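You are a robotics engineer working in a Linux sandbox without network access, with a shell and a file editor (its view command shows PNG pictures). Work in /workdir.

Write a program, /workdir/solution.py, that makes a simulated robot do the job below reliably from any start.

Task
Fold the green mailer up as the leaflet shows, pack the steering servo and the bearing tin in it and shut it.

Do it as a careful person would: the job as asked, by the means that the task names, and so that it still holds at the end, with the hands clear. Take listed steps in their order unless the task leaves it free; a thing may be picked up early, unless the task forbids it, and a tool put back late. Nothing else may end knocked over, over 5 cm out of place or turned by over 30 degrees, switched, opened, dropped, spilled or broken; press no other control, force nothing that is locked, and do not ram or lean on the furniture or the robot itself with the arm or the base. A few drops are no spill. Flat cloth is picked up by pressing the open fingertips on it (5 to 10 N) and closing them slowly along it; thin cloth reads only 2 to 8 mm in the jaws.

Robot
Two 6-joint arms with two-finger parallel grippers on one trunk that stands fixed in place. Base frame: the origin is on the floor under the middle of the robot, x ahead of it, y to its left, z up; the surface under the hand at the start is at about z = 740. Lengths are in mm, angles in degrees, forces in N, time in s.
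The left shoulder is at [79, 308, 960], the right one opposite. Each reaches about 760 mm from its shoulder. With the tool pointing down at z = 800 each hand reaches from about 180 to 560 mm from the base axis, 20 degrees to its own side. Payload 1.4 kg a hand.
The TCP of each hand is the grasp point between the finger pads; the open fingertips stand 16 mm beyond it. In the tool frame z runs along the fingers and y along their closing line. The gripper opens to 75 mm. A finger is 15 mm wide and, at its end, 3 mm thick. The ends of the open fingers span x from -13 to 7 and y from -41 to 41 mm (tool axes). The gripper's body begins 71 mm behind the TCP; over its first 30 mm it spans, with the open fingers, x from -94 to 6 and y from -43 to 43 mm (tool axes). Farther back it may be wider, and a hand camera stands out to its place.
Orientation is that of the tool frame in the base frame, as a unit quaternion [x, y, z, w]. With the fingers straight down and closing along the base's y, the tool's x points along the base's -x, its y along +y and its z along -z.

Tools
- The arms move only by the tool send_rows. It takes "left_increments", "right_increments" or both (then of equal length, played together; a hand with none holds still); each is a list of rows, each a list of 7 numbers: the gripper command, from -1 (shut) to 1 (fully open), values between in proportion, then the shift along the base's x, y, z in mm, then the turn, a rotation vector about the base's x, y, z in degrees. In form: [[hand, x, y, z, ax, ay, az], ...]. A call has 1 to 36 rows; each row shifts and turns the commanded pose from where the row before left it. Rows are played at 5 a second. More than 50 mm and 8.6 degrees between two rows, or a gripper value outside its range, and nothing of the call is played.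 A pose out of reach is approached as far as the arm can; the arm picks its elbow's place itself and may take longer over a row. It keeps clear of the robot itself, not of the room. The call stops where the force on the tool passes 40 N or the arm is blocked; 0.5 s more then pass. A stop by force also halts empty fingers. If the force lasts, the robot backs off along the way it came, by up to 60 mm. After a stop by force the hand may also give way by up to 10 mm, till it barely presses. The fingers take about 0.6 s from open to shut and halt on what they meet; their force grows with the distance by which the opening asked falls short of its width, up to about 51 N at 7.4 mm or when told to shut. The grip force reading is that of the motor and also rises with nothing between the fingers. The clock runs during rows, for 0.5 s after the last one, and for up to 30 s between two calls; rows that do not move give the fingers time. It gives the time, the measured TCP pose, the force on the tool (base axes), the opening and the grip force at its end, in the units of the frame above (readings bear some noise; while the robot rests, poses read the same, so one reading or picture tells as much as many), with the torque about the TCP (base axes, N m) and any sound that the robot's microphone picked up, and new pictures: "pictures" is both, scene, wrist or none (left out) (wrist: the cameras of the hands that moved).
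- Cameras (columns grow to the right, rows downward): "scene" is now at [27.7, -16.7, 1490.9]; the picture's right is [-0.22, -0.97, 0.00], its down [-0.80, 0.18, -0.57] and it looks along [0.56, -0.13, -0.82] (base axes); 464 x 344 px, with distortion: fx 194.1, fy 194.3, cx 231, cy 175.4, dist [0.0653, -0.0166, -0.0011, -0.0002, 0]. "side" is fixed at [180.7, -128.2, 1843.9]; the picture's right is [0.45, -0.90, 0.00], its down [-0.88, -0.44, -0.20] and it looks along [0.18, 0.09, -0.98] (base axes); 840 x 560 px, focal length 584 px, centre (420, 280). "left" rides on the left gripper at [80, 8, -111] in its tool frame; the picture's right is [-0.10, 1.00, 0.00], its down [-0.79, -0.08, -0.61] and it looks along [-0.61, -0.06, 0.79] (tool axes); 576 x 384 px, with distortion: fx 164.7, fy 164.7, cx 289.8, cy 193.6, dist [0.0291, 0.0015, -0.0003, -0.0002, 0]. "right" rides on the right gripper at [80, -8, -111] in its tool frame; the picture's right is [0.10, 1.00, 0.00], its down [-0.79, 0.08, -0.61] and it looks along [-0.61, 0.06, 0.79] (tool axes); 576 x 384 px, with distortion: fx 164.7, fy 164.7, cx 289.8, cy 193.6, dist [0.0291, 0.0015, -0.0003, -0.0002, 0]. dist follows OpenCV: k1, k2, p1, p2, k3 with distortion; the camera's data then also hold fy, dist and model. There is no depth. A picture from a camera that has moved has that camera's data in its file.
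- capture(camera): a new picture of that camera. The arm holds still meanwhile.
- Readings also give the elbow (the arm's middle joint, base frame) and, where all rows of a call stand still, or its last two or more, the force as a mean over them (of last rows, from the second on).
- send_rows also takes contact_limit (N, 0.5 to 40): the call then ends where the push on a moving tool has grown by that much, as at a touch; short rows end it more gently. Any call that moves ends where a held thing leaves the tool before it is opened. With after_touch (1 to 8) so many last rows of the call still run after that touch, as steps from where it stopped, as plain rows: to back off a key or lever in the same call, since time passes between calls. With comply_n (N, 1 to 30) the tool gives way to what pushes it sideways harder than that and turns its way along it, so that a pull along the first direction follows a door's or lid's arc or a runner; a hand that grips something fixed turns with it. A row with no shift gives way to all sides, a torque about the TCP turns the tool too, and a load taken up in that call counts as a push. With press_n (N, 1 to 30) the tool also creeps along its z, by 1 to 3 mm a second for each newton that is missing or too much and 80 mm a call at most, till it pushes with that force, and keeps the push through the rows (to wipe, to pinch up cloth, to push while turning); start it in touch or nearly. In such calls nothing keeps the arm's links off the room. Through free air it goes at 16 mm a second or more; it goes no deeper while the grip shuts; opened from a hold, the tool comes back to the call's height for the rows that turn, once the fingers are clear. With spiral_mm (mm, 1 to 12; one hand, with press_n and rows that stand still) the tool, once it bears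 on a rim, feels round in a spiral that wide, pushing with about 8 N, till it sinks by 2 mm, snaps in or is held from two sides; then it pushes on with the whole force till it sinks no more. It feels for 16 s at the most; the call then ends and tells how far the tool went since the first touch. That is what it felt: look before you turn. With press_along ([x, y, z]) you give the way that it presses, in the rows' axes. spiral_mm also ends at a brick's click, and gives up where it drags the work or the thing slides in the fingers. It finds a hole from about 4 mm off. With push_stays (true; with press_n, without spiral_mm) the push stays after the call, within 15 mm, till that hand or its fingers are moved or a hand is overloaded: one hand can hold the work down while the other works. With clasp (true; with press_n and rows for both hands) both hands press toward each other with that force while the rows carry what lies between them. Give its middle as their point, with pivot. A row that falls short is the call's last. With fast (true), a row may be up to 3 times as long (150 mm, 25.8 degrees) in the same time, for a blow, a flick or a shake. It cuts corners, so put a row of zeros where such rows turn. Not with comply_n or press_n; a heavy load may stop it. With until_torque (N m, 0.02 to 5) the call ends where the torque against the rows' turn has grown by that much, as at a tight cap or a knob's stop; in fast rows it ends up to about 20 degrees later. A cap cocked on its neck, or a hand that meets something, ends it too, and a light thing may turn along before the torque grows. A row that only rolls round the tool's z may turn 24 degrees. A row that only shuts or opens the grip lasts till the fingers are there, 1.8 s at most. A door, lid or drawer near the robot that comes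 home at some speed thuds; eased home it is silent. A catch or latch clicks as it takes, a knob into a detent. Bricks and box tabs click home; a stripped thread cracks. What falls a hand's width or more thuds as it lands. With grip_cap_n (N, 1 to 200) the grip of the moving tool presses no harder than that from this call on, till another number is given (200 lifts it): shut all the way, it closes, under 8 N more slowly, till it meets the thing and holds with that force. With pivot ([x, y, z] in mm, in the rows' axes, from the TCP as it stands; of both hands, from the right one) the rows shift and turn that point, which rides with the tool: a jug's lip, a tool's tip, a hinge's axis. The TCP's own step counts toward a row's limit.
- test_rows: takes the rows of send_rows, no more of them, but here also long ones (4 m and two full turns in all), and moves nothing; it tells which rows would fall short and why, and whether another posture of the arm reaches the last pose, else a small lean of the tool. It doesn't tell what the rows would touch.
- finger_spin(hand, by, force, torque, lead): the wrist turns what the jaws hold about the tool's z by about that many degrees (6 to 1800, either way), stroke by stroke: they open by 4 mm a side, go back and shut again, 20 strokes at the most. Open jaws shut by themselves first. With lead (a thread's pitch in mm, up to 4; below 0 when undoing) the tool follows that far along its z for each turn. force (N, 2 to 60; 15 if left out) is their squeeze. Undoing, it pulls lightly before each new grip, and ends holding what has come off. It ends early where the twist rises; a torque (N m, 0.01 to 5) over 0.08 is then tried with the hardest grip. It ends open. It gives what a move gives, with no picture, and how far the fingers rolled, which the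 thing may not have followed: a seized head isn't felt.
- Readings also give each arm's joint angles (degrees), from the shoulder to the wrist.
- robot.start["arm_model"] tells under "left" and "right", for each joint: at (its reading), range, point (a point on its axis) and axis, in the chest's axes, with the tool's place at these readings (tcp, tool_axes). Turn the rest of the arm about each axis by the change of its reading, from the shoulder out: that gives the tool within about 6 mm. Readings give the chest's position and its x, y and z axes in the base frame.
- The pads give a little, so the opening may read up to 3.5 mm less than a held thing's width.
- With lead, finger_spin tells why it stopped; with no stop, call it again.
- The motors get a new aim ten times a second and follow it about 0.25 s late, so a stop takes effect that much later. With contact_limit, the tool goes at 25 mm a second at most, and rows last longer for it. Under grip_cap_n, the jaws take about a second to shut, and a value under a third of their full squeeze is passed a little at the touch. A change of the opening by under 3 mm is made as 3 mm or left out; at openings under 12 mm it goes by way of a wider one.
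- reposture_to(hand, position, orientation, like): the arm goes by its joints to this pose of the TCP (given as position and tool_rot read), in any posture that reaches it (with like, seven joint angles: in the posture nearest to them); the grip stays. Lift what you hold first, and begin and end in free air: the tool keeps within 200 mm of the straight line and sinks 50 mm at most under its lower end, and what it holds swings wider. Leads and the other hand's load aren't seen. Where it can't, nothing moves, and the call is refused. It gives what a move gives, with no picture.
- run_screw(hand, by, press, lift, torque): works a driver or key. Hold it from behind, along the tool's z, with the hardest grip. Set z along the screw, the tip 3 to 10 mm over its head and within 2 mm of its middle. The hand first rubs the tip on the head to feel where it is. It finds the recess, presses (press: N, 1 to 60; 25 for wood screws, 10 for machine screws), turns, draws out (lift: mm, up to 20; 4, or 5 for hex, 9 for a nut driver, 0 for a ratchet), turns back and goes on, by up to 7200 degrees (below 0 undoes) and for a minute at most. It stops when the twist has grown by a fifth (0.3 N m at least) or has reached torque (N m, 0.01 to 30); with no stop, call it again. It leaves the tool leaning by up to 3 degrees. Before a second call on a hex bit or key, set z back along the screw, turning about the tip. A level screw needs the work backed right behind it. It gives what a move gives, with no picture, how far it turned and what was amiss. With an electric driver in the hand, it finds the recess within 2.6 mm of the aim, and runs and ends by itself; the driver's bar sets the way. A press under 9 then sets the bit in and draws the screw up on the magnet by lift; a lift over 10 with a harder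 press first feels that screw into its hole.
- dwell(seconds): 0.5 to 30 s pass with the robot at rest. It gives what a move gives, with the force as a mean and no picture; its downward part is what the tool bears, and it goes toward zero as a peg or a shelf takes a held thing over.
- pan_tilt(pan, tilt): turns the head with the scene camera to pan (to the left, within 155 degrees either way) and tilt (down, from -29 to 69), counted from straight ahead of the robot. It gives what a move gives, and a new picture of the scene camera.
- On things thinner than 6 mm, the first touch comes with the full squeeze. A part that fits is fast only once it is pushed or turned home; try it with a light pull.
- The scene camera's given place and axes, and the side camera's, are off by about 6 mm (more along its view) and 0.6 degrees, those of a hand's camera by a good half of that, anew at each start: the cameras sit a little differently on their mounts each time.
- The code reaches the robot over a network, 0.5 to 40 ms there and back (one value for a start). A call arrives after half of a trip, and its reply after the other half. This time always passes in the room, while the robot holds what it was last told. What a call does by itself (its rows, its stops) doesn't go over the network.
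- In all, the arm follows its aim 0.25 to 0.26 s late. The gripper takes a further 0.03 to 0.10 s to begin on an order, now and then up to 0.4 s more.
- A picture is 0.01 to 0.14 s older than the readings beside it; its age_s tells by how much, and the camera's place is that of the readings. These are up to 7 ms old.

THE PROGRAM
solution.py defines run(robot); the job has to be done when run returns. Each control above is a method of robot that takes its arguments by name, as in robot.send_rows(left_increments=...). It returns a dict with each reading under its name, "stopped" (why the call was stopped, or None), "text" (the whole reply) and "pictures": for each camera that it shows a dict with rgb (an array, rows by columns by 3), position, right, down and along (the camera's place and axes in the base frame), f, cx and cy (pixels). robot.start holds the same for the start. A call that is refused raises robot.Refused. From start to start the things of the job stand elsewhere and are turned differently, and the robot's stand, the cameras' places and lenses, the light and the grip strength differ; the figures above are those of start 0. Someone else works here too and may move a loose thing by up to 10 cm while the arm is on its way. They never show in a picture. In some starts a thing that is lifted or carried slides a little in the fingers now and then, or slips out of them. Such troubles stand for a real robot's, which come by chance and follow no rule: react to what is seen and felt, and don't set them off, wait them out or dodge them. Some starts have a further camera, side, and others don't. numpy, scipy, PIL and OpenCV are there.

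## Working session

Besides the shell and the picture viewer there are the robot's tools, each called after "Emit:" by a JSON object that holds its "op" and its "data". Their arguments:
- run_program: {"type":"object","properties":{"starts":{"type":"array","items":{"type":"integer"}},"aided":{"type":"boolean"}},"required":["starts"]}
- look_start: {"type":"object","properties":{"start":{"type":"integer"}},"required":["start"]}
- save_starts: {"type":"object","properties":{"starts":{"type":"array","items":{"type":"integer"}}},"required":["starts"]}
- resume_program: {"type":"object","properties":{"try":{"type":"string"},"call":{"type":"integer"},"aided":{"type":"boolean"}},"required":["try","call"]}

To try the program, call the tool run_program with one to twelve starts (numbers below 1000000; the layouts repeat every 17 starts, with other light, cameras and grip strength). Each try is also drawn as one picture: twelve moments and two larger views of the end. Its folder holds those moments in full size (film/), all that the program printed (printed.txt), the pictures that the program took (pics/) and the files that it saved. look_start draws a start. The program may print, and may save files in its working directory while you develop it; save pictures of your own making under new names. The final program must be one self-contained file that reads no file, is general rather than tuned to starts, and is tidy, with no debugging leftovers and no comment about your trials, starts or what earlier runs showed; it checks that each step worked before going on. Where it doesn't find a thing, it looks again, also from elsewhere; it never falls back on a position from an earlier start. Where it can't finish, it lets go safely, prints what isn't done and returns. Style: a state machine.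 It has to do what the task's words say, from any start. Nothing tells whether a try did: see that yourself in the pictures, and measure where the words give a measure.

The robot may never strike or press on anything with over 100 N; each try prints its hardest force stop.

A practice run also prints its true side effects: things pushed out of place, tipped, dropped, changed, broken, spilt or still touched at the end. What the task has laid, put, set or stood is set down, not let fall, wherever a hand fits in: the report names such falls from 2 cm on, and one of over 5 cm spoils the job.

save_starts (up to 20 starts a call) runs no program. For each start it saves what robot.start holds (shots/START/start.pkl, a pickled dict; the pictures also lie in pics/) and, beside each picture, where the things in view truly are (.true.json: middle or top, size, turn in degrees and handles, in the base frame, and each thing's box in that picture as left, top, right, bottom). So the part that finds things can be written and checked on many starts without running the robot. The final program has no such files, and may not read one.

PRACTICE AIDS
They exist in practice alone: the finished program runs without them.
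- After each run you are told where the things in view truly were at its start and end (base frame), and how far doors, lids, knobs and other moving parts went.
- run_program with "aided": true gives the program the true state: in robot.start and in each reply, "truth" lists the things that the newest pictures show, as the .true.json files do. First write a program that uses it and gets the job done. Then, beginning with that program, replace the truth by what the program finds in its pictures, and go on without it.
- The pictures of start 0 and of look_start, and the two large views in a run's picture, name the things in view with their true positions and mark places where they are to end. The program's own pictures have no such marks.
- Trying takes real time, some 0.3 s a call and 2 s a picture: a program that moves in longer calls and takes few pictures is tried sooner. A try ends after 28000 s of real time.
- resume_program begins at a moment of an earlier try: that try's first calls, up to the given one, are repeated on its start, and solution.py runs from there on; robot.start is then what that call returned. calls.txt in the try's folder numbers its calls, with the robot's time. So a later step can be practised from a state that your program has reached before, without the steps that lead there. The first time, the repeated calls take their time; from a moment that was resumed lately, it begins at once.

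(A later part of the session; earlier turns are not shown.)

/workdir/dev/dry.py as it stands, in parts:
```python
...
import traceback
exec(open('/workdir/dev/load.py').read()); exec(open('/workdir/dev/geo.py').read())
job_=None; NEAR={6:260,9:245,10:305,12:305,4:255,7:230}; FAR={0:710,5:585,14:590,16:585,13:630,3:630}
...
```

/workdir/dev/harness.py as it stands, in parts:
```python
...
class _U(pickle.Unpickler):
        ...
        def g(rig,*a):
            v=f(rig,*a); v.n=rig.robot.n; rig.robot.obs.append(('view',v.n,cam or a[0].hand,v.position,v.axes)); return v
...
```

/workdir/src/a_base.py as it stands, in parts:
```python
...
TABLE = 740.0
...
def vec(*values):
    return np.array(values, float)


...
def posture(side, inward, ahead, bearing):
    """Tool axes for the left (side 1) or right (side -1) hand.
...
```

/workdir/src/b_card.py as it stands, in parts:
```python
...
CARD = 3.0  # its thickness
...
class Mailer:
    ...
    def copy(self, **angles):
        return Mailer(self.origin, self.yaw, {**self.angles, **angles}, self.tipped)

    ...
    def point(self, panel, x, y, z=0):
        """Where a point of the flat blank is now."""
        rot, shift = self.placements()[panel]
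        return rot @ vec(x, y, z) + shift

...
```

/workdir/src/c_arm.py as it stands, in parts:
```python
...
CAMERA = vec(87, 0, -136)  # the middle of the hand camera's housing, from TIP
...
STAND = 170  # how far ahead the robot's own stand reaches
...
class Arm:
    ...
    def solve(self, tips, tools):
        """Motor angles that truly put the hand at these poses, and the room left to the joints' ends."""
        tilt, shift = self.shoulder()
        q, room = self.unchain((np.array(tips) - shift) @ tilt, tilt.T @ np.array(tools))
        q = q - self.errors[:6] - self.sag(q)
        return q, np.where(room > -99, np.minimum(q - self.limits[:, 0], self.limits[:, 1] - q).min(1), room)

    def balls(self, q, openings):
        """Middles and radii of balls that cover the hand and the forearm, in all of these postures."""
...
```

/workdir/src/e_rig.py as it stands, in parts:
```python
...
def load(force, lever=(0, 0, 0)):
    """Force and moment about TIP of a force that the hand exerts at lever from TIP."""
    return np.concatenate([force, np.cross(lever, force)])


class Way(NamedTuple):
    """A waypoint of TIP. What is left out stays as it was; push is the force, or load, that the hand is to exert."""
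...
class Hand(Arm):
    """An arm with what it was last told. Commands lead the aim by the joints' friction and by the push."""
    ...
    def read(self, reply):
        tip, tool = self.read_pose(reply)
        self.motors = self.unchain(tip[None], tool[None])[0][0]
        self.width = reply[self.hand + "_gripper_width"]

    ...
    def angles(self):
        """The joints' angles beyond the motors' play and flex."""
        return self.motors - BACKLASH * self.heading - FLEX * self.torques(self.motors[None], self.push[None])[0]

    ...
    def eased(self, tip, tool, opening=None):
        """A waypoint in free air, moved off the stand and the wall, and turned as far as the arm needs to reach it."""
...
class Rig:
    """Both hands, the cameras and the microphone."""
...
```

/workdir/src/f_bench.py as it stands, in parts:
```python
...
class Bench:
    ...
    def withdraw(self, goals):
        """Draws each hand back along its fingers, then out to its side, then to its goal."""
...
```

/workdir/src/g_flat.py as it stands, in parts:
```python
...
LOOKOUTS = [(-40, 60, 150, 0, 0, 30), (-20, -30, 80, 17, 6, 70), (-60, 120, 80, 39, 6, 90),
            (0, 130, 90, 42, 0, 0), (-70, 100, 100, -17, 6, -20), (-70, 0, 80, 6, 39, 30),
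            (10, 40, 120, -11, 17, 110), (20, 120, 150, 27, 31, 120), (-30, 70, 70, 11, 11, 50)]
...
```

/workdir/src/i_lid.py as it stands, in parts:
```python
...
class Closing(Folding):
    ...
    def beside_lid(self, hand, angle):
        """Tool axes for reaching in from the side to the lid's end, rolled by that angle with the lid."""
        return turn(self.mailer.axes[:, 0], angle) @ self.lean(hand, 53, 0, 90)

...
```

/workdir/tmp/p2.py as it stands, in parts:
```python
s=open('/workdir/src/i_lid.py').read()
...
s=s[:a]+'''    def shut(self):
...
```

```bash
cd /workdir
cat dev/load.py; cat > tmp/lk.py <<'E'
import sys,pickle,glob,numpy as np
exec(''.join(open(f).read() for f in sorted(glob.glob('/workdir/src/*.py'))))
np.set_printoptions(precision=0,suppress=True,linewidth=170)
st=pickle.load(open('/workdir/shots/1006/start.pkl','rb'))
h=Hand('left',st)
for X in (330,360,400,450):
  for y in (50,):
    print('X',X)
    for ahead,out,up,*lean in LOOKOUTS:
        spot=vec(X+ahead,y+out,TABLE+up); tool=posture(1,*lean)
        q,room=h.solve([spot],[tool]); mid,rad=h.balls(q,vec(75))
        x,_,z=mid.T; g=np.hypot(np.maximum(x-STAND,0),np.maximum(abs(z-882)-13,0))-rad
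        cam=spot+tool@CAMERA
        print('  ',spot,'cam',cam,'room %.0f'%room[0],'gap %.0f'%g.min(),'(ball %d)'%g.argmin(),'nocam %.0f'%np.delete(g,[19,20]).min(),'eased by',h.eased(spot,tool).tip-spot)
E
OMP_NUM_THREADS=1 python3 tmp/lk.py; python3 - <<'E'
import json,glob
for n in range(17):
    t=json.load(open(f'/workdir/shots/{n}/pics/000_scene.true.json'))
    t=t if isinstance(t,list) else t.get('things',t)
    m=[x for x in t if x['name']=='green mailer']
    print(n,m and m[0]['centre'][:2],end='; ')
E
```

```text
import glob,pickle,sys,time
for f in sorted(glob.glob('/workdir/src/*.py')): exec(compile(open(f).read(),f,'exec'))
np.set_printoptions(precision=1,suppress=True,linewidth=170)
def shot(n): return pickle.load(open(f'/workdir/shots/{n}/start.pkl','rb'))
def things(n):
    import json; o={}
    for f in glob.glob(f'/workdir/shots/{n}/pics/*.true.json'):
        for t in json.load(open(f))['things']: o[t['name']]=t
    return o
X 330
   [290. 110. 890.] cam [ 215.  154. 1026.] room 27 gap 93 (ball 7) nocam 93 eased by [0. 0. 0.]
   [310.  20. 820.] cam [268. 137. 923.] room 58 gap 69 (ball 20) nocam 81 eased by [0. 0. 0.]
   [270. 170. 820.] cam [261. 323. 871.] room 24 gap 32 (ball 11) nocam 32 eased by [0. 0. 0.]
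   [330. 180. 830.] cam [243. 271. 931.] room 46 gap 48 (ball 20) nocam 147 eased by [0. 0. 0.]
   [260. 150. 840.] cam [166.  83. 953.] room 34 gap 25 (ball 20) nocam 60 eased by [59.  0.  0.]
   [260.  50. 820.] cam [117. 102. 875.] room 39 gap -33 (ball 20) nocam 9 eased by [108.   0.   0.]
   [340.  90. 860.] cam [ 327.  145. 1011.] room 39 gap 74 (ball 11) nocam 74 eased by [0. 0. 0.]
   [350. 170. 890.] cam [332. 298. 987.] room 25 gap 70 (ball 11) nocam 70 eased by [0. 0. 0.]
   [300. 120. 810.] cam [221. 210. 918.] room 46 gap 23 (ball 20) nocam 76 eased by [4. 0. 0.]
X 360
   [320. 110. 890.] cam [ 245.  154. 1026.] room 25 gap 118 (ball 20) nocam 122 eased by [0. 0. 0.]
   [340.  20. 820.] cam [298. 137. 923.] room 56 gap 98 (ball 20) nocam 111 eased by [0. 0. 0.]
   [300. 170. 820.] cam [291. 323. 871.] room 30 gap 61 (ball 11) nocam 61 eased by [0. 0. 0.]
   [360. 180. 830.] cam [273. 271. 931.] room 46 gap 76 (ball 20) nocam 177 eased by [0. 0. 0.]
   [290. 150. 840.] cam [196.  83. 953.] room 34 gap 30 (ball 20) nocam 90 eased by [29.  0.  0.]
   [290.  50. 820.] cam [147. 102. 875.] room 41 gap -33 (ball 20) nocam 39 eased by [78.  0.  0.]
   [370.  90. 860.] cam [ 357.  145. 1011.] room 39 gap 104 (ball 11) nocam 104 eased by [0. 0. 0.]
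   [380. 170. 890.] cam [362. 298. 987.] room 25 gap 99 (ball 12) nocam 99 eased by [0. 0. 0.]
   [330. 120. 810.] cam [251. 210. 918.] room 52 gap 51 (ball 20) nocam 106 eased by [0. 0. 0.]
X 400
   [360. 110. 890.] cam [ 285.  154. 1026.] room 22 gap 141 (ball 20) nocam 162 eased by [0. 0. 0.]
   [380.  20. 820.] cam [338. 137. 923.] room 52 gap 137 (ball 20) nocam 151 eased by [0. 0. 0.]
   [340. 170. 820.] cam [331. 323. 871.] room 39 gap 101 (ball 11) nocam 101 eased by [0. 0. 0.]
   [400. 180. 830.] cam [313. 271. 931.] room 44 gap 114 (ball 20) nocam 217 eased by [0. 0. 0.]
   [330. 150. 840.] cam [236.  83. 953.] room 32 gap 54 (ball 20) nocam 130 eased by [0. 0. 0.]
   [330.  50. 820.] cam [187. 102. 875.] room 45 gap -16 (ball 20) nocam 79 eased by [38.  0.  0.]
   [410.  90. 860.] cam [ 397.  145. 1011.] room 37 gap 144 (ball 11) nocam 144 eased by [0. 0. 0.]
   [420. 170. 890.] cam [402. 298. 987.] room 22 gap 136 (ball 12) nocam 136 eased by [0. 0. 0.]
   [370. 120. 810.] cam [291. 210. 918.] room 59 gap 90 (ball 20) nocam 146 eased by [0. 0. 0.]
X 450
   [410. 110. 890.] cam [ 335.  154. 1026.] room 15 gap 177 (ball 20) nocam 212 eased by [0. 0. 0.]
   [430.  20. 820.] cam [388. 137. 923.] room 45 gap 187 (ball 20) nocam 201 eased by [0. 0. 0.]
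   [390. 170. 820.] cam [381. 323. 871.] room 41 gap 151 (ball 11) nocam 151 eased by [0. 0. 0.]
   [450. 180. 830.] cam [363. 271. 931.] room 37 gap 163 (ball 20) nocam 227 eased by [0. 0. 0.]
   [380. 150. 840.] cam [286.  83. 953.] room 29 gap 96 (ball 20) nocam 180 eased by [0. 0. 0.]
   [380.  50. 820.] cam [237. 102. 875.] room 53 gap 34 (ball 20) nocam 129 eased by [0. 0. 0.]
   [460.  90. 860.] cam [ 447.  145. 1011.] room 34 gap 194 (ball 11) nocam 194 eased by [0. 0. 0.]
   [470. 170. 890.] cam [452. 298. 987.] room 20 gap 184 (ball 12) nocam 184 eased by [0. 0. 0.]
   [420. 120. 810.] cam [341. 210. 918.] room 55 gap 139 (ball 20) nocam 196 eased by [0. 0. 0.]
0 [383.0, -140.0]; 1 [347.0, -81.0]; 2 [443.0, 142.0]; 3 [306.0, 51.0]; 4 [408.0, -49.0]; 5 [265.0, 93.0]; 6 [451.0, -69.0]; 7 [460.0, 140.0]; 8 [407.0, -181.0]; 9 [479.0, 57.0]; 10 [473.0, -131.0]; 11 [440.0, 125.0]; 12 [471.0, 0.0]; 13 [279.0, 63.0]; 14 [299.0, -6.0]; 15 [364.0, -44.0]; 16 [246.0, -22.0]; 
```

```bash
cd /workdir; cat src/i_lid.py src/j_pack.py
```

```text
# ------------------------------------------------------------------ steps: the lid

LID_BACK = -30  # how far the lid is bent back for it to stay upright
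TUCK_FOLD = 122  # how far the tuck flap is bent while the lid comes down


def cradle(mailer, flap, x, y, tool, gap):
    """A waypoint with one finger on the outer face of a flap of the lid and the other gap behind the lid."""
    normal, lid = mailer.normal(flap), mailer.normal("lid")
    across = toward(tool[:, 1], -lid)
    pad = mailer.point(flap, x, y) - normal * pad_reach(tool, across, normal)
    opening = min(60, ((pad - mailer.point("lid", 0, 113)) @ lid + gap + 6 * abs(tool[:, 0] @ lid)) / -(across @ lid))
    return Way(pad + across * opening / 2, tool, opening, rows=1)


class Closing(Folding):
    """The wings, the tuck flap and the lid."""

    def hold_front(self, hand):
        """Holds the box down by its front wall."""
        self.grip_front(hand, -53 * hand.side, 20, self.lean(hand, 27, 0, 90), opening=25)
        self.go(hand, Way(push=-5 * EZ), Way(rows=1))

    def fold_wing(self, hand):
        """Pinches a wing against the lid."""
        m, holder, out = self.mailer, self.other(hand), self.outward(hand)
        wing, tool = "wing" + hand.mark, self.lean(hand, 58, 0, 90)

        def way(angle, effort=1):
            folded = m.copy(**{wing: angle})
            force = effort * np.interp(angle, [0, 15, 30, 110, 130], [0, 4, 2, 3, 0]) * folded.normal(wing)
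            gap = np.interp(angle, [0, 85, 110, 130], [45, 20, 10, 0])
            return cradle(folded, wing, -115 * hand.side, 174, tool, gap)._replace(push=force)

        if self.packed:
            self.hold_front(holder)
        else:
            self.press(holder, m.to_world([0, -8, CARD]), self.lean(holder, 30, 10, 90), 15)
        start = min(m.angles[wing], 60) if m.angles[wing] > 20 else 0
        first = way(start - 14, 0)
        self.approach(hand, first.tip + 70 * out + vec(-40, 0, 20), tool, first.opening)
        self.go(hand, Way(first.tip + 50 * out), Way(first.tip, rows=4), Way(rows=1))
        for stretch in ((start - 8, start + 40, 13), (start + 46, 106, 11), (111, 161, 10)):
            self.go(hand, *map(way, np.linspace(*stretch)), Way(rows=2))
        self.rig.wait(18)
        m.angles[wing] = 91
        self.go(hand, *[way(a, 0) for a in range(147, 74, -12)], Way(way(75).tip + 70 * out + 10 * EZ))
        if self.packed:
            self.release_front(holder)
        else:
            self.go(holder, Way(push=RELAXED, rows=3), Way(m.to_world([0, -33, 80])))

    def beside_lid(self, hand, angle):
        """Tool axes for reaching in from the side to the lid's end, rolled by that angle with the lid."""
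        return turn(self.mailer.axes[:, 0], angle) @ self.lean(hand, 53, 0, 90)

    def crack_tuck(self):
        """Takes the tuck flap by its faces and twists it forward."""
        m, hand, holder = self.mailer, self.right, self.left

        def way(angle, effort=1):
            bent = m.copy(lid=m.angles["lid"] + effort * np.interp(angle, [0, 15, 40, 80], [0, 2, -2, -8]), tuck=angle)
            tool = self.beside_lid(hand, bent.angles["back"] - 90 + bent.angles["lid"] + angle)
            push = np.interp(angle, [0, 15, 80], [0, 1.5, 3]) * m.axes[:, 1] - np.interp(angle, [0, 8], [0, 3]) * EZ
            return Way(bent.point("tuck", 48, 250, CARD / 2), tool, push=effort * push, rows=1)

        self.hold_front(holder)
        first = way(m.angles["tuck"], 0)
        self.approach(hand, first.tip + 80 * self.outward(hand) + vec(-40, 0, 35), first.tool, 40)
        self.go(hand, Way(first.tip - 40 * first.tool[:, 2]), Way(first.tip, rows=4),
                Way(opening=0, rows=2), Way(rows=3))
        if not 1 < hand.width < 9:
            raise Trouble("the tuck flap isn't in the jaws")
        self.go(hand, *map(way, np.arange(m.angles["tuck"] + 4, 79, 4)), Way(rows=2))
        self.rig.wait(6)
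        last, m.angles["tuck"] = way(42, 0), 38
        self.go(hand, *[way(a, 0) for a in (64, 57, 49)], last,
                Way(opening=25, rows=2), Way(last.tip - 55 * last.tool[:, 2]))
        self.release_front(holder)

    def open_lid(self):
        """Pushes a lid that has sprung half open back by the tuck flap's edge, so that it can be shut anew."""
        m, hand, holder = self.mailer, self.right, self.left
        start, tool = m.angles["lid"], self.lean(hand, 40, 0, 90)

        def way(lid, force, gap=0):
            edge = m.copy(lid=lid).point("tuck", 0, 270.5, CARD / 2)
            return Way(edge + 24 * tool[:, 2] - (6 + gap) * m.axes[:, 1], tool, push=force * m.axes[:, 1], rows=1)

        self.press(holder, m.to_world([-87 * holder.side, -42, 62]), self.lean(holder, 45, 0, 0), 10)
        first = way(start, 0, 18)
        self.approach(hand, first.tip - 70 * tool[:, 2], tool, 0)
        self.go(hand, Way(first.tip, rows=4), way(start, 0)._replace(rows=3))
        self.go(hand, *[way(a, 2) for a in np.linspace(start - 2, LID_BACK, 24)], Way(rows=2))
        self.rig.wait(12)
        m.angles["lid"] = 0
        self.go(hand, *[way(a, 0) for a in np.linspace(LID_BACK + 4, 16, 10)],
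                Way(way(16, 0, 12).tip - 70 * tool[:, 2]))
        self.lift_off(holder, 40)

    def shut(self):
        """One hand bends the tuck flap in, the other takes it over and lowers the lid, the first presses it home."""
        self.fork_tuck(self.right)
        self.pinch_tuck(self.left)
        self.lower_lid(self.left)
        self.press_lid(self.right, self.left)

    def fork_tuck(self, hand):
        """Bends the tuck flap down with one finger on its face and the other before its edge."""
        m, lag = self.mailer, 59  # the fingers stand at that angle to the flap
        lid, start, x = m.angles["lid"], m.angles["tuck"], -42 * hand.side

        def way(angle, lower, force, slack):
            bent = m.copy(lid=lid + lower, tuck=angle)
            tool = self.beside_lid(hand, m.angles["back"] - 90 + lid + lower + angle - lag)
            flap = bent.placements()["tuck"][0]
            opening = 23 * np.sin(np.radians(lag)) + 3 * np.cos(np.radians(lag)) + slack
            pad = bent.point("tuck", x, 247.5) - flap[:, 2] * 6 * abs(tool[:, 0] @ flap[:, 2])
            push = force * unit(np.interp(angle, [80, 115], [0.15, 0.3]) * m.axes[:, 1] - EZ)
            return Way(pad + toward(tool[:, 1], flap[:, 1]) * opening / 2, tool, opening, push, rows=1)

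        def bending(angle, extra):
            force = np.interp(angle - start, [0, 10, 30, 45], [1, 2.7, 4.1, 4.8])
            return way(angle, np.interp(angle - start, [0, 8, 60], [2, 6, 5]), force + extra, 1.5)

        def touched(angles):
            return m.copy(lid=angles[0], tuck=angles[1]).point("tuck", x, 247.5)

        def felt(angle):
            """The angles of the lid and the flap, going by where the fingers are."""
            aimed = [lid + 5, angle]
            spot = touched(aimed) + hand.miss()
            return least_squares(lambda angles: touched(angles) - spot, aimed).x

        first = way(start, 0, 0, 9)
        up = toward(unit(np.cross(m.axes[:, 0], first.tool[:, 1])), EZ)
        self.approach(hand, first.tip + 35 * up + 90 * self.outward(hand), first.tool, first.opening)
        self.confirm(hand)
        self.go(hand, Way(first.tip + 35 * up), Way(first.tip + 8 * up, rows=4), Way(rows=1))
        self.rig.settle([hand], 2.5)
        extra = 0
        for angles in [*np.array_split(np.linspace(start, 104, 18), 6), [104], [104]]:
            self.go(hand, *[bending(angle, extra) for angle in angles], Way(rows=2))
            state = felt(angles[-1])
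            extra = np.clip(extra + 0.05 * (lid + 5 + angles[-1] - state.sum()), -1, 2.5)
            if state[1] > 96:
                break
        m.angles["lid"], m.angles["tuck"] = state
        if not 88 < m.angles["tuck"] < 122:
            raise Trouble("the tuck flap hasn't followed the fingers")

    def on_tuck(self, hand, lid, tuck, gap, push):
        """A waypoint with one finger on the tuck flap and the other gap behind the lid."""
        bent, tool = self.mailer.copy(lid=lid, tuck=tuck), self.beside_lid(hand, 0.87 * lid - 22)
        return cradle(bent, "tuck", -37 * hand.side, 253, tool, gap)._replace(push=push)

    def pinch_tuck(self, hand):
        """Takes the bent flap over from the other hand, and folds it on till it and the lid are between the fingers."""
        m, helper, out = self.mailer, self.other(hand), self.outward(hand)
        lid, start = m.angles["lid"], m.angles["tuck"]

        def way(angle):
            down = unit(np.interp(angle, [112, TUCK_FOLD], [0.28, 0]) * m.axes[:, 1] - EZ)
            push = np.interp(angle, [90, 110, TUCK_FOLD], [4.8, 5.3, 4.8]) * down
            return self.on_tuck(hand, lid, angle, np.interp(angle, [100, 112, TUCK_FOLD], [16, 10, 0]), push)

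        first = way(start)
        up = toward(unit(np.cross(m.axes[:, 0], first.tool[:, 1])), EZ)
        self.approach(hand, first.tip + 70 * out + 45 * up, first.tool, first.opening)
        self.go(hand, Way(first.tip + 35 * up), Way(first.tip + 16 * up, rows=3), Way(rows=1))
        self.rig.settle([hand], 2.5)
        self.go(hand, Way(first.tip, rows=4), Way(push=0.5 * first.push, rows=2), Way(rows=1))
        (tip, tool), normal = helper.aimed(), m.normal("tuck")
        self.rig.move({hand: [Way(push=first.push, rows=3)],
                       helper: [Way(push=RELAXED, rows=3), Way(tip - 24 * normal, rows=3),
                                Way(tip - 45 * normal - 110 * out, turn(m.axes[:, 0], -30) @ tool)]})
        for angles in np.array_split(np.linspace(min(start + 3, TUCK_FOLD), TUCK_FOLD, 10), 2):
            self.go(hand, *map(way, angles), Way(rows=2))
        if hand.width > hand.opening + 7 or hand.miss()[2] < -18:
            raise Trouble("the tuck flap isn't pinched by its face")
        m.angles["tuck"] = TUCK_FOLD

    def lower_lid(self, hand):
        """Carries the pinched flap and lid down till the flap is in the box."""
        m = self.mailer

        def way(lid):
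            cracking = np.interp(lid, [3, 15, 25], [0, 1, 0]) * m.copy(lid=lid).normal("lid")
            return self.on_tuck(hand, lid, TUCK_FOLD, 0, cracking - np.interp(lid, [18, 35, 55], [5.3, 3, 2]) * EZ)

        for angles in (np.linspace(m.angles["lid"] + 3, 30, 8), np.linspace(34, 54, 6), np.linspace(57, 68, 4)):
            self.go(hand, *map(way, angles), Way(rows=2))
            m.angles["lid"] = angles[-1]
            if norm(hand.miss()) > 24:
                raise Trouble("the lid doesn't come down freely")
        for _ in range(3):
            if hand.miss()[2] > -0.5:
                self.go(hand, Way(push=hand.push - load(1.5 * EZ), rows=2), Way(rows=2))

    def press_lid(self, hand, carrier=None):
        """Presses the lid down flat; a hand that carries it lets go once it is held."""
        m, tool, start = self.mailer, self.lean(hand, 50, 0, 90), self.mailer.angles["lid"]

        def way(angle, effort):
            return self.behind("lid", angle, "lid", -35 * hand.side, 180, tool, effort)

        first = way(start - 8, 0)
        self.go(hand, Way(first.tip + 60 * self.outward(hand) + 50 * EZ, tool, 0), Way(first.tip, rows=4),
                way(start - 4, 1), way(start, 2), Way(rows=1))
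        if not -16 < hand.miss()[2] < 10:
            raise Trouble("the lid isn't felt where it should be")
        if carrier:
            (tip, axes), out = carrier.aimed(), self.outward(carrier)
            self.go(carrier, Way(opening=carrier.opening + 12, push=RELAXED, rows=3),
                    Way(tip + 45 * out - 10 * axes[:, 2], opening=carrier.opening + 16, rows=5),
                    Way(tip + 110 * out - 10 * axes[:, 2] + 20 * EZ, turn(m.axes[:, 0], -15) @ axes))
        self.go(hand, *[way(a, 2) for a in np.linspace(start + 2, 90, 8)], Way(push=-10 * EZ), Way(rows=2))
        self.rig.wait(15)
        m.angles.update(lid=90, tuck=90)
        self.lift_off(hand, 60)


# ------------------------------------------------------------------ steps: the things

GRIP_HEIGHT = 7.5  # of the fingertips over what a thing lies on
ASIDE = 435  # how far to the side a thing is well clear of the turning blank


class Packing(Closing):
    """Finding the things, putting them out of the way, and putting them in the box."""

    def seek(self, thing):
        """Looks over the table with the scene camera, then with each hand's."""
        self.park(*self.hands)
        if thing.spot(self.rig.survey(), vec(450, 0), 600, 4):
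            return
        for hand in self.hands:
            for x, y in ((380, 400), (450, 260), (300, 230)):
                lookout = hand.eased(vec(x, y * hand.side, TABLE + 200), posture(hand.side, 10, 0, 30), 0)
                self.go(hand, lookout, Way(rows=2), pace=40)
                if thing.spot(self.rig.look(hand), vec(x + 100, (y - 100) * hand.side), 250, 3):
                    return
            self.park(hand)
        raise Trouble(f"the {thing.name} isn't in sight")

    def grasp_on(self, hand, thing, heading):
        """A waypoint for taking the thing, across its width if the arm can, with the fingers sloping toward heading."""

        def cost(angle):
            askew = abs(wrap(2 * angle)) / 2
            return min(askew, 115 - askew) * (not thing.round) - heading @ turn(EZ, thing.yaw + angle) @ EX

        for way in [turn(EZ, thing.yaw + angle) @ EX for angle in sorted(range(0, 360, 15), key=cost)]:
            grasp = Way(thing.place + way + GRIP_HEIGHT * EZ, frame(0.7 * way - EZ, -way), 70)
            above = grasp._replace(tip=grasp.tip + 80 * EZ)
            if hand.reaches([grasp, above], 8) and (above.tip + above.tool @ CAMERA)[0] > STAND + 60:
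                return grasp
        raise Trouble(f"the {thing.name} is out of reach")

    def pick(self, thing):
        """Looks at the thing from just above till it lies as aimed at, and takes it. Gives the hand."""
        hand = self.left if thing.place[1] > self.mailer.origin[1] else self.right
        apart = thing.place - self.mailer.origin
        to_mailer = -np.interp(norm(apart), [200, 350], [1.5, 0]) * apart / max(norm(apart), 1)
        grasp = self.grasp_on(hand, thing, EX + to_mailer)
        self.approach(hand, grasp.tip + 90 * EZ, grasp.tool, grasp.opening)
        for _ in range(5):
            self.go(hand, Way(grasp.tip + 42 * EZ, grasp.tool), Way(rows=1))
            self.rig.settle([hand])
            view, aimed = self.rig.look(hand), grasp
            if not (thing.spot(view, thing.place, 130, 2) and thing.spot(view, thing.place, 10, 1)):
                raise Trouble(f"the {thing.name} isn't where it was seen")
            grasp = self.grasp_on(hand, thing, aimed.tool[:, 2])
            if norm(grasp.tip - aimed.tip) < 6 and norm(to_rotvec(grasp.tool @ aimed.tool.T)) < 16:
                break
        else:
            raise Trouble(f"the {thing.name} doesn't lie still")
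        self.go(hand, Way(grasp.tip + 24 * EZ, grasp.tool, rows=3), Way(grasp.tip, rows=4), Way(rows=1))
        self.held = hand, thing, grasp
        self.carry(Way(opening=0, rows=2), Way(rows=5), grip_cap_n=20)
        return hand

    def carry(self, *ways, **options):
        """Moves the hand that holds a thing and checks that it still does."""
        hand, thing, _ = self.held
        self.go(hand, *ways, **options)
        if not thing.narrowest < hand.width < 62:
            self.held, thing.place = None, None
            raise Trouble(f"the {thing.name} isn't in the jaws")

    def set_down(self, tip):
        """Lowers the held thing onto what lies under it, lets go and rises."""
        hand, thing, _ = self.held
        self.carry(Way(tip - EZ, rows=4), Way(rows=1))
        self.held, thing.place = None, vec(*tip[:2], TABLE)
        thing.yaw = np.degrees(np.arctan2(*hand.aimed()[1][1::-1, 0]))
        self.go(hand, Way(opening=hand.width + 10, rows=1), Way(rows=3))
        self.go(hand, Way(tip + 30 * EZ), Way(tip + 75 * EZ), grip_cap_n=FULL_GRIP)

    def clear(self, thing):
        """Carries a thing, just over the table, to a free place at the side."""
        hand = self.pick(thing)
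        grid, room = self.table.grid, self.table.room
        cramped, in_the_way = np.maximum(0, 70 - room), np.maximum(0, ASIDE - hand.side * grid[..., 1])
        far = norm(grid - vec(405, ASIDE * hand.side, TABLE), axis=2)
        awkward = np.maximum(0, abs(grid[..., 0] - 430) - 35)
        cost = 5 * cramped + 8 * in_the_way + 0.3 * far + 3 * awkward
        spot = grid[np.unravel_index(cost.argmin(), cost.shape)] + GRIP_HEIGHT * EZ
        self.carry(Way(hand.aimed()[0] + 12 * EZ, rows=3),
                   Way(spot + 12 * EZ, posture(hand.side, 0, 35, 0)), Way(rows=1))
        self.set_down(spot)

    def in_box(self, thing):
        if len(self.locked) < 2 or thing.place is None:
            return False
        return (abs(self.mailer.to_own(thing.place)[:2]) < (80, 52)).all()

    def note_packed(self, scene):
        """Counts a thing as packed once the scene camera shows it in the box."""
        for thing in self.things:
            if thing not in self.packed and self.in_box(thing):
                thing.spot(scene, self.mailer.origin, 75, 2, 0.2)
                if self.in_box(thing):
                    self.packed[thing] = self.mailer.to_own(thing.place)[0]

    def pack(self, thing):
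        """Carries a thing over the side wall, ahead of the lid's wing, and sets it down in a free half of the box."""
        m, hand = self.mailer, self.pick(thing)
        s, taken = -hand.side, list(self.packed.values())
        x, steep = 27 * (-np.sign(taken[0]) if taken else s), self.lean(hand, 0, 21, 0)
        beside, over, within, spot = m.to_world([(190 * s, -45, 98), (x, -45, 98), (x, -10, 78),
                                                 (x, 3, CARD + GRIP_HEIGHT)])
        tip, _ = hand.aimed()
        rise = 14 if s * m.to_own(tip)[0] > 190 else 86
        self.carry(Way(tip + rise * EZ, rows=4),
                   Way(vec(beside[0] + 25, beside[1], tip[2] + rise), self.lean(hand, 0, 35, 0)))
        self.carry(Way(beside, steep), Way(rows=1))
        self.confirm(hand)
        self.carry(Way(over), Way(rows=1), Way(within, self.lean(hand, -7 * np.sign(x * s), 35, 0)),
                   Way(spot + 18 * EZ), Way(rows=1), pace=15)
        self.rig.settle([hand], 2.5)
        self.set_down(spot)
        self.go(hand, Way(over, steep), Way(beside))

    def put_back(self):
        """Sets a held thing down where it was taken from."""
        hand, _, grasp = self.held
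        tip, _ = hand.aimed()
        self.carry(Way(vec(*tip[:2], TABLE + 92)), Way(vec(*grasp.tip[:2], TABLE + 92)),
                   Way(grasp.tip + 20 * EZ, grasp.tool))
        self.set_down(grasp.tip)
```

```bash
cd /workdir; sed -n 48,66p runs/085_start1001/log.txt; cat tmp/t5.py; cat > tmp/ck.py <<'E'
exec(open('/workdir/dev/load.py').read())
import zlib,io
class _U(pickle.Unpickler):
    def find_class(s,mod,name): return globals()[name] if mod=='sol' else super().find_class(mod,name)
def ck(r,n):
    a,b=r.split('.'); f=sorted(glob.glob('/workdir/runs/%03d_start%s/ck_%04d_*'%(int(a),b,n)))[0]
    return _U(io.BytesIO(zlib.decompress(pickle.load(open(f,'rb'))))).load()[3]
def cks(name,runs):
    for r in runs:
        for f in sorted(glob.glob('/workdir/runs/%03d_start*/ck_*_%s.pkl'%(r,name))):
            try: yield f[14:],_U(io.BytesIO(zlib.decompress(pickle.load(open(f,'rb'))))).load()[3]
            except Exception as e: print(f,'ERR',repr(e)[:80])
E
cat > tmp/t20.py <<'E'
exec(open('/workdir/tmp/ck.py').read())
for f,job in cks('crack_tuck',[78,85]):
    m,hand=job.mailer,job.right
    def way(angle, effort=1):
        bent = m.copy(lid=m.angles["lid"] + effort * np.interp(angle, [0, 15, 40, 80], [0, 2, -2, -8]), tuck=angle)
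        tool = job.beside_lid(hand, bent.angles["back"] - 90 + bent.angles["lid"] + angle)
        return Way(bent.point("tuck", 48, 250, CARD / 2), tool)
    ws=[way(a) for a in (40,60,70,78)]
    q,room=hand.solve([w.tip for w in ws],[w.tool for w in ws])
    print(f,m.origin[:2],'%.0f'%m.yaw,'back %.0f lid %.0f tuck %.0f'%(m.angles['back'],m.angles['lid'],m.angles['tuck']),room,q[-1])
print(hand.limits.T)
E
OMP_NUM_THREADS=1 python3 tmp/t20.py
```

```text
     (398,-11) -91 e(0,1) -0.1  wL=94(+2)
452 pack steering servo
    spot 460 steer 10 0.75 (403,434) e(-1,-1) -4
     (398,-11) -91 e(1,1) -0.0 
    spot 475 steer 75 0.76 (415,16) e(8,-1) -3
477 pack bearing tin
    spot 483 beari 10 0.82 (470,-409) e(3,1)
     (398,-11) -91 e(1,1) -0.2 
    spot 497 beari 75 0.64 (397,-42) e(3,-1)
499 crack_tuck
  !! 511 crack_tuck: the right hand can't reach [425. -59. 913.]
511 recover
     (397,-11) -91 e(-0,1) -0.8 
518 crack_tuck
     (397,-11) -91 e(-0,1) -0.6  tuck=37(+2)
534 shut
     (394,2) -101 e(1,1) -0.6  back=91(-2) lid=91(+0) tuck=88(-6)
  !! 570 The mailer is folded, packed and shut.
570 END done
"""t5.py run.start first last : hand tips in the mailer frame, error against aim"""
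exec(open('/workdir/dev/ob.py').read())
r=sys.argv[1]; a,b=int(sys.argv[2]),int(sys.argv[3]); job=ck(r,a); m=job.mailer
L={l['n']:l for l in pickle.load(open(rundir(r)+'/log.pkl','rb'))}; C={}
for o in obs(r):
    if o[0]=='cmd': C[o[1],o[2]]=o
fmt=lambda v:'('+','.join('%.0f'%x for x in v)+')'
print(r,fmt(m.origin),round(m.yaw),{k:round(v) for k,v in m.angles.items() if k in('back','lid','tuck','wingL','wingR')})
for n in range(a+1,b+1):
    l=L[n]
    if 'left_position' not in l['r'] or (sys.argv[4:] and not any(k in l['at'] for k in sys.argv[4:])): continue
    out=''
    for h in job.hands:
        if (n,h.hand) in C:
            _,_,_,h.aim,c,h.heading,h.push,*_=C[n,h.hand]; h.read(l['r']); tip,tool=h.now()
            out+=' %s%s e%s r%s F%s w%.0f'%(h.mark,fmt(m.to_own(tip)),fmt((tip-h.aimed()[0])@m.axes),fmt(to_rotvec(tool@h.aimed()[1].T)@m.axes),fmt(h.force@m.axes),h.width)
    print(n,l['at'].replace('>go_','').split('>')[-1][:9],out,(l['r'].get('stopped') or '')[8:50],l['r'].get('heard',''))
078_start51/ck_0457_crack_tuck.pkl [397.3  -1.8] -89 back 89 lid 1 tuck -3 [42.7 28.9 23.7 17.9] [ 28.4  15.1 154.2 -70.1  62.2 -79. ]
078_start52/ck_0540_crack_tuck.pkl [391.9  -8.3] -92 back 89 lid 5 tuck -2 [36.5 24.3 20.3 10.6] [ 29.4  21.  156.5 -77.4  66.6 -82.9]
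078_start53/ck_0493_crack_tuck.pkl [397.7   2.2] -90 back 89 lid 6 tuck -1 [40.5 28.4 24.6 15.8] [ 29.8  23.9 152.1 -72.2  66.8 -86.2]
078_start54/ck_0487_crack_tuck.pkl [395.5   1.5] -91 back 89 lid 4 tuck -2 [39.2 26.6 22.2 13.3] [ 30.2  19.7 154.9 -74.7  65.8 -83.3]
078_start55/ck_0458_crack_tuck.pkl [395.   -1.2] -89 back 89 lid 3 tuck -2 [42.5 29.5 25.  16.6] [ 28.4  20.9 152.2 -71.4  63.  -82.9]
078_start56/ck_0513_crack_tuck.pkl [397.6  -4.9] -91 back 89 lid 1 tuck -2 [40.1 26.7 21.6 16.9] [ 29.7  14.1 156.2 -71.1  66.1 -77.3]
078_start57/ck_0486_crack_tuck.pkl [395.3  -2.5] -90 back 89 lid 5 tuck -2 [35.9 23.6 19.4  8.2] [ 30.8  20.1 157.5 -79.8  67.4 -80.1]
078_start58/ck_0438_crack_tuck.pkl [394.1   0.6] -91 back 89 lid 3 tuck -1 [38.5 25.9 21.5 15.1] [ 31.5  18.8 155.7 -72.9  69.1 -82. ]
078_start59/ck_0452_crack_tuck.pkl [386.8  -3.7] -91 back 89 lid 1 tuck -2 [40.4 27.1 22.2 17.3] [ 30.3  15.6 155.5 -70.7  69.4 -76.7]
078_start60/ck_0525_crack_tuck.pkl [391.4  -2.4] -92 back 89 lid 3 tuck -2 [38.2 25.5 20.9 13.9] [ 30.7  17.8 156.4 -74.1  67.6 -75.9]
085_start1001/ck_0499_crack_tuck.pkl [397.7 -10.9] -91 back 89 lid 6 tuck -1 [31.4 19.1 14.8  0.3] [ 33.3  17.6 162.2 -87.7  71.7 -81.9]
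085_start1001/ck_0518_crack_tuck.pkl [397.  -11.1] -91 back 89 lid 6 tuck 1 [31.5 19.1 14.8  0.4] [ 33.   17.5 162.2 -87.6  71.  -82. ]
085_start1006/ck_0506_crack_tuck.pkl [393.6  -1.9] -89 back 89 lid 6 tuck -2 [37.  24.7 20.6  9.3] [ 29.4  21.1 156.2 -78.7  63.7 -84.4]
[[-148.  -88.    2.  -88.    2. -118.]
 [ 173.  118.  175.   88.  178.  118.]]
```

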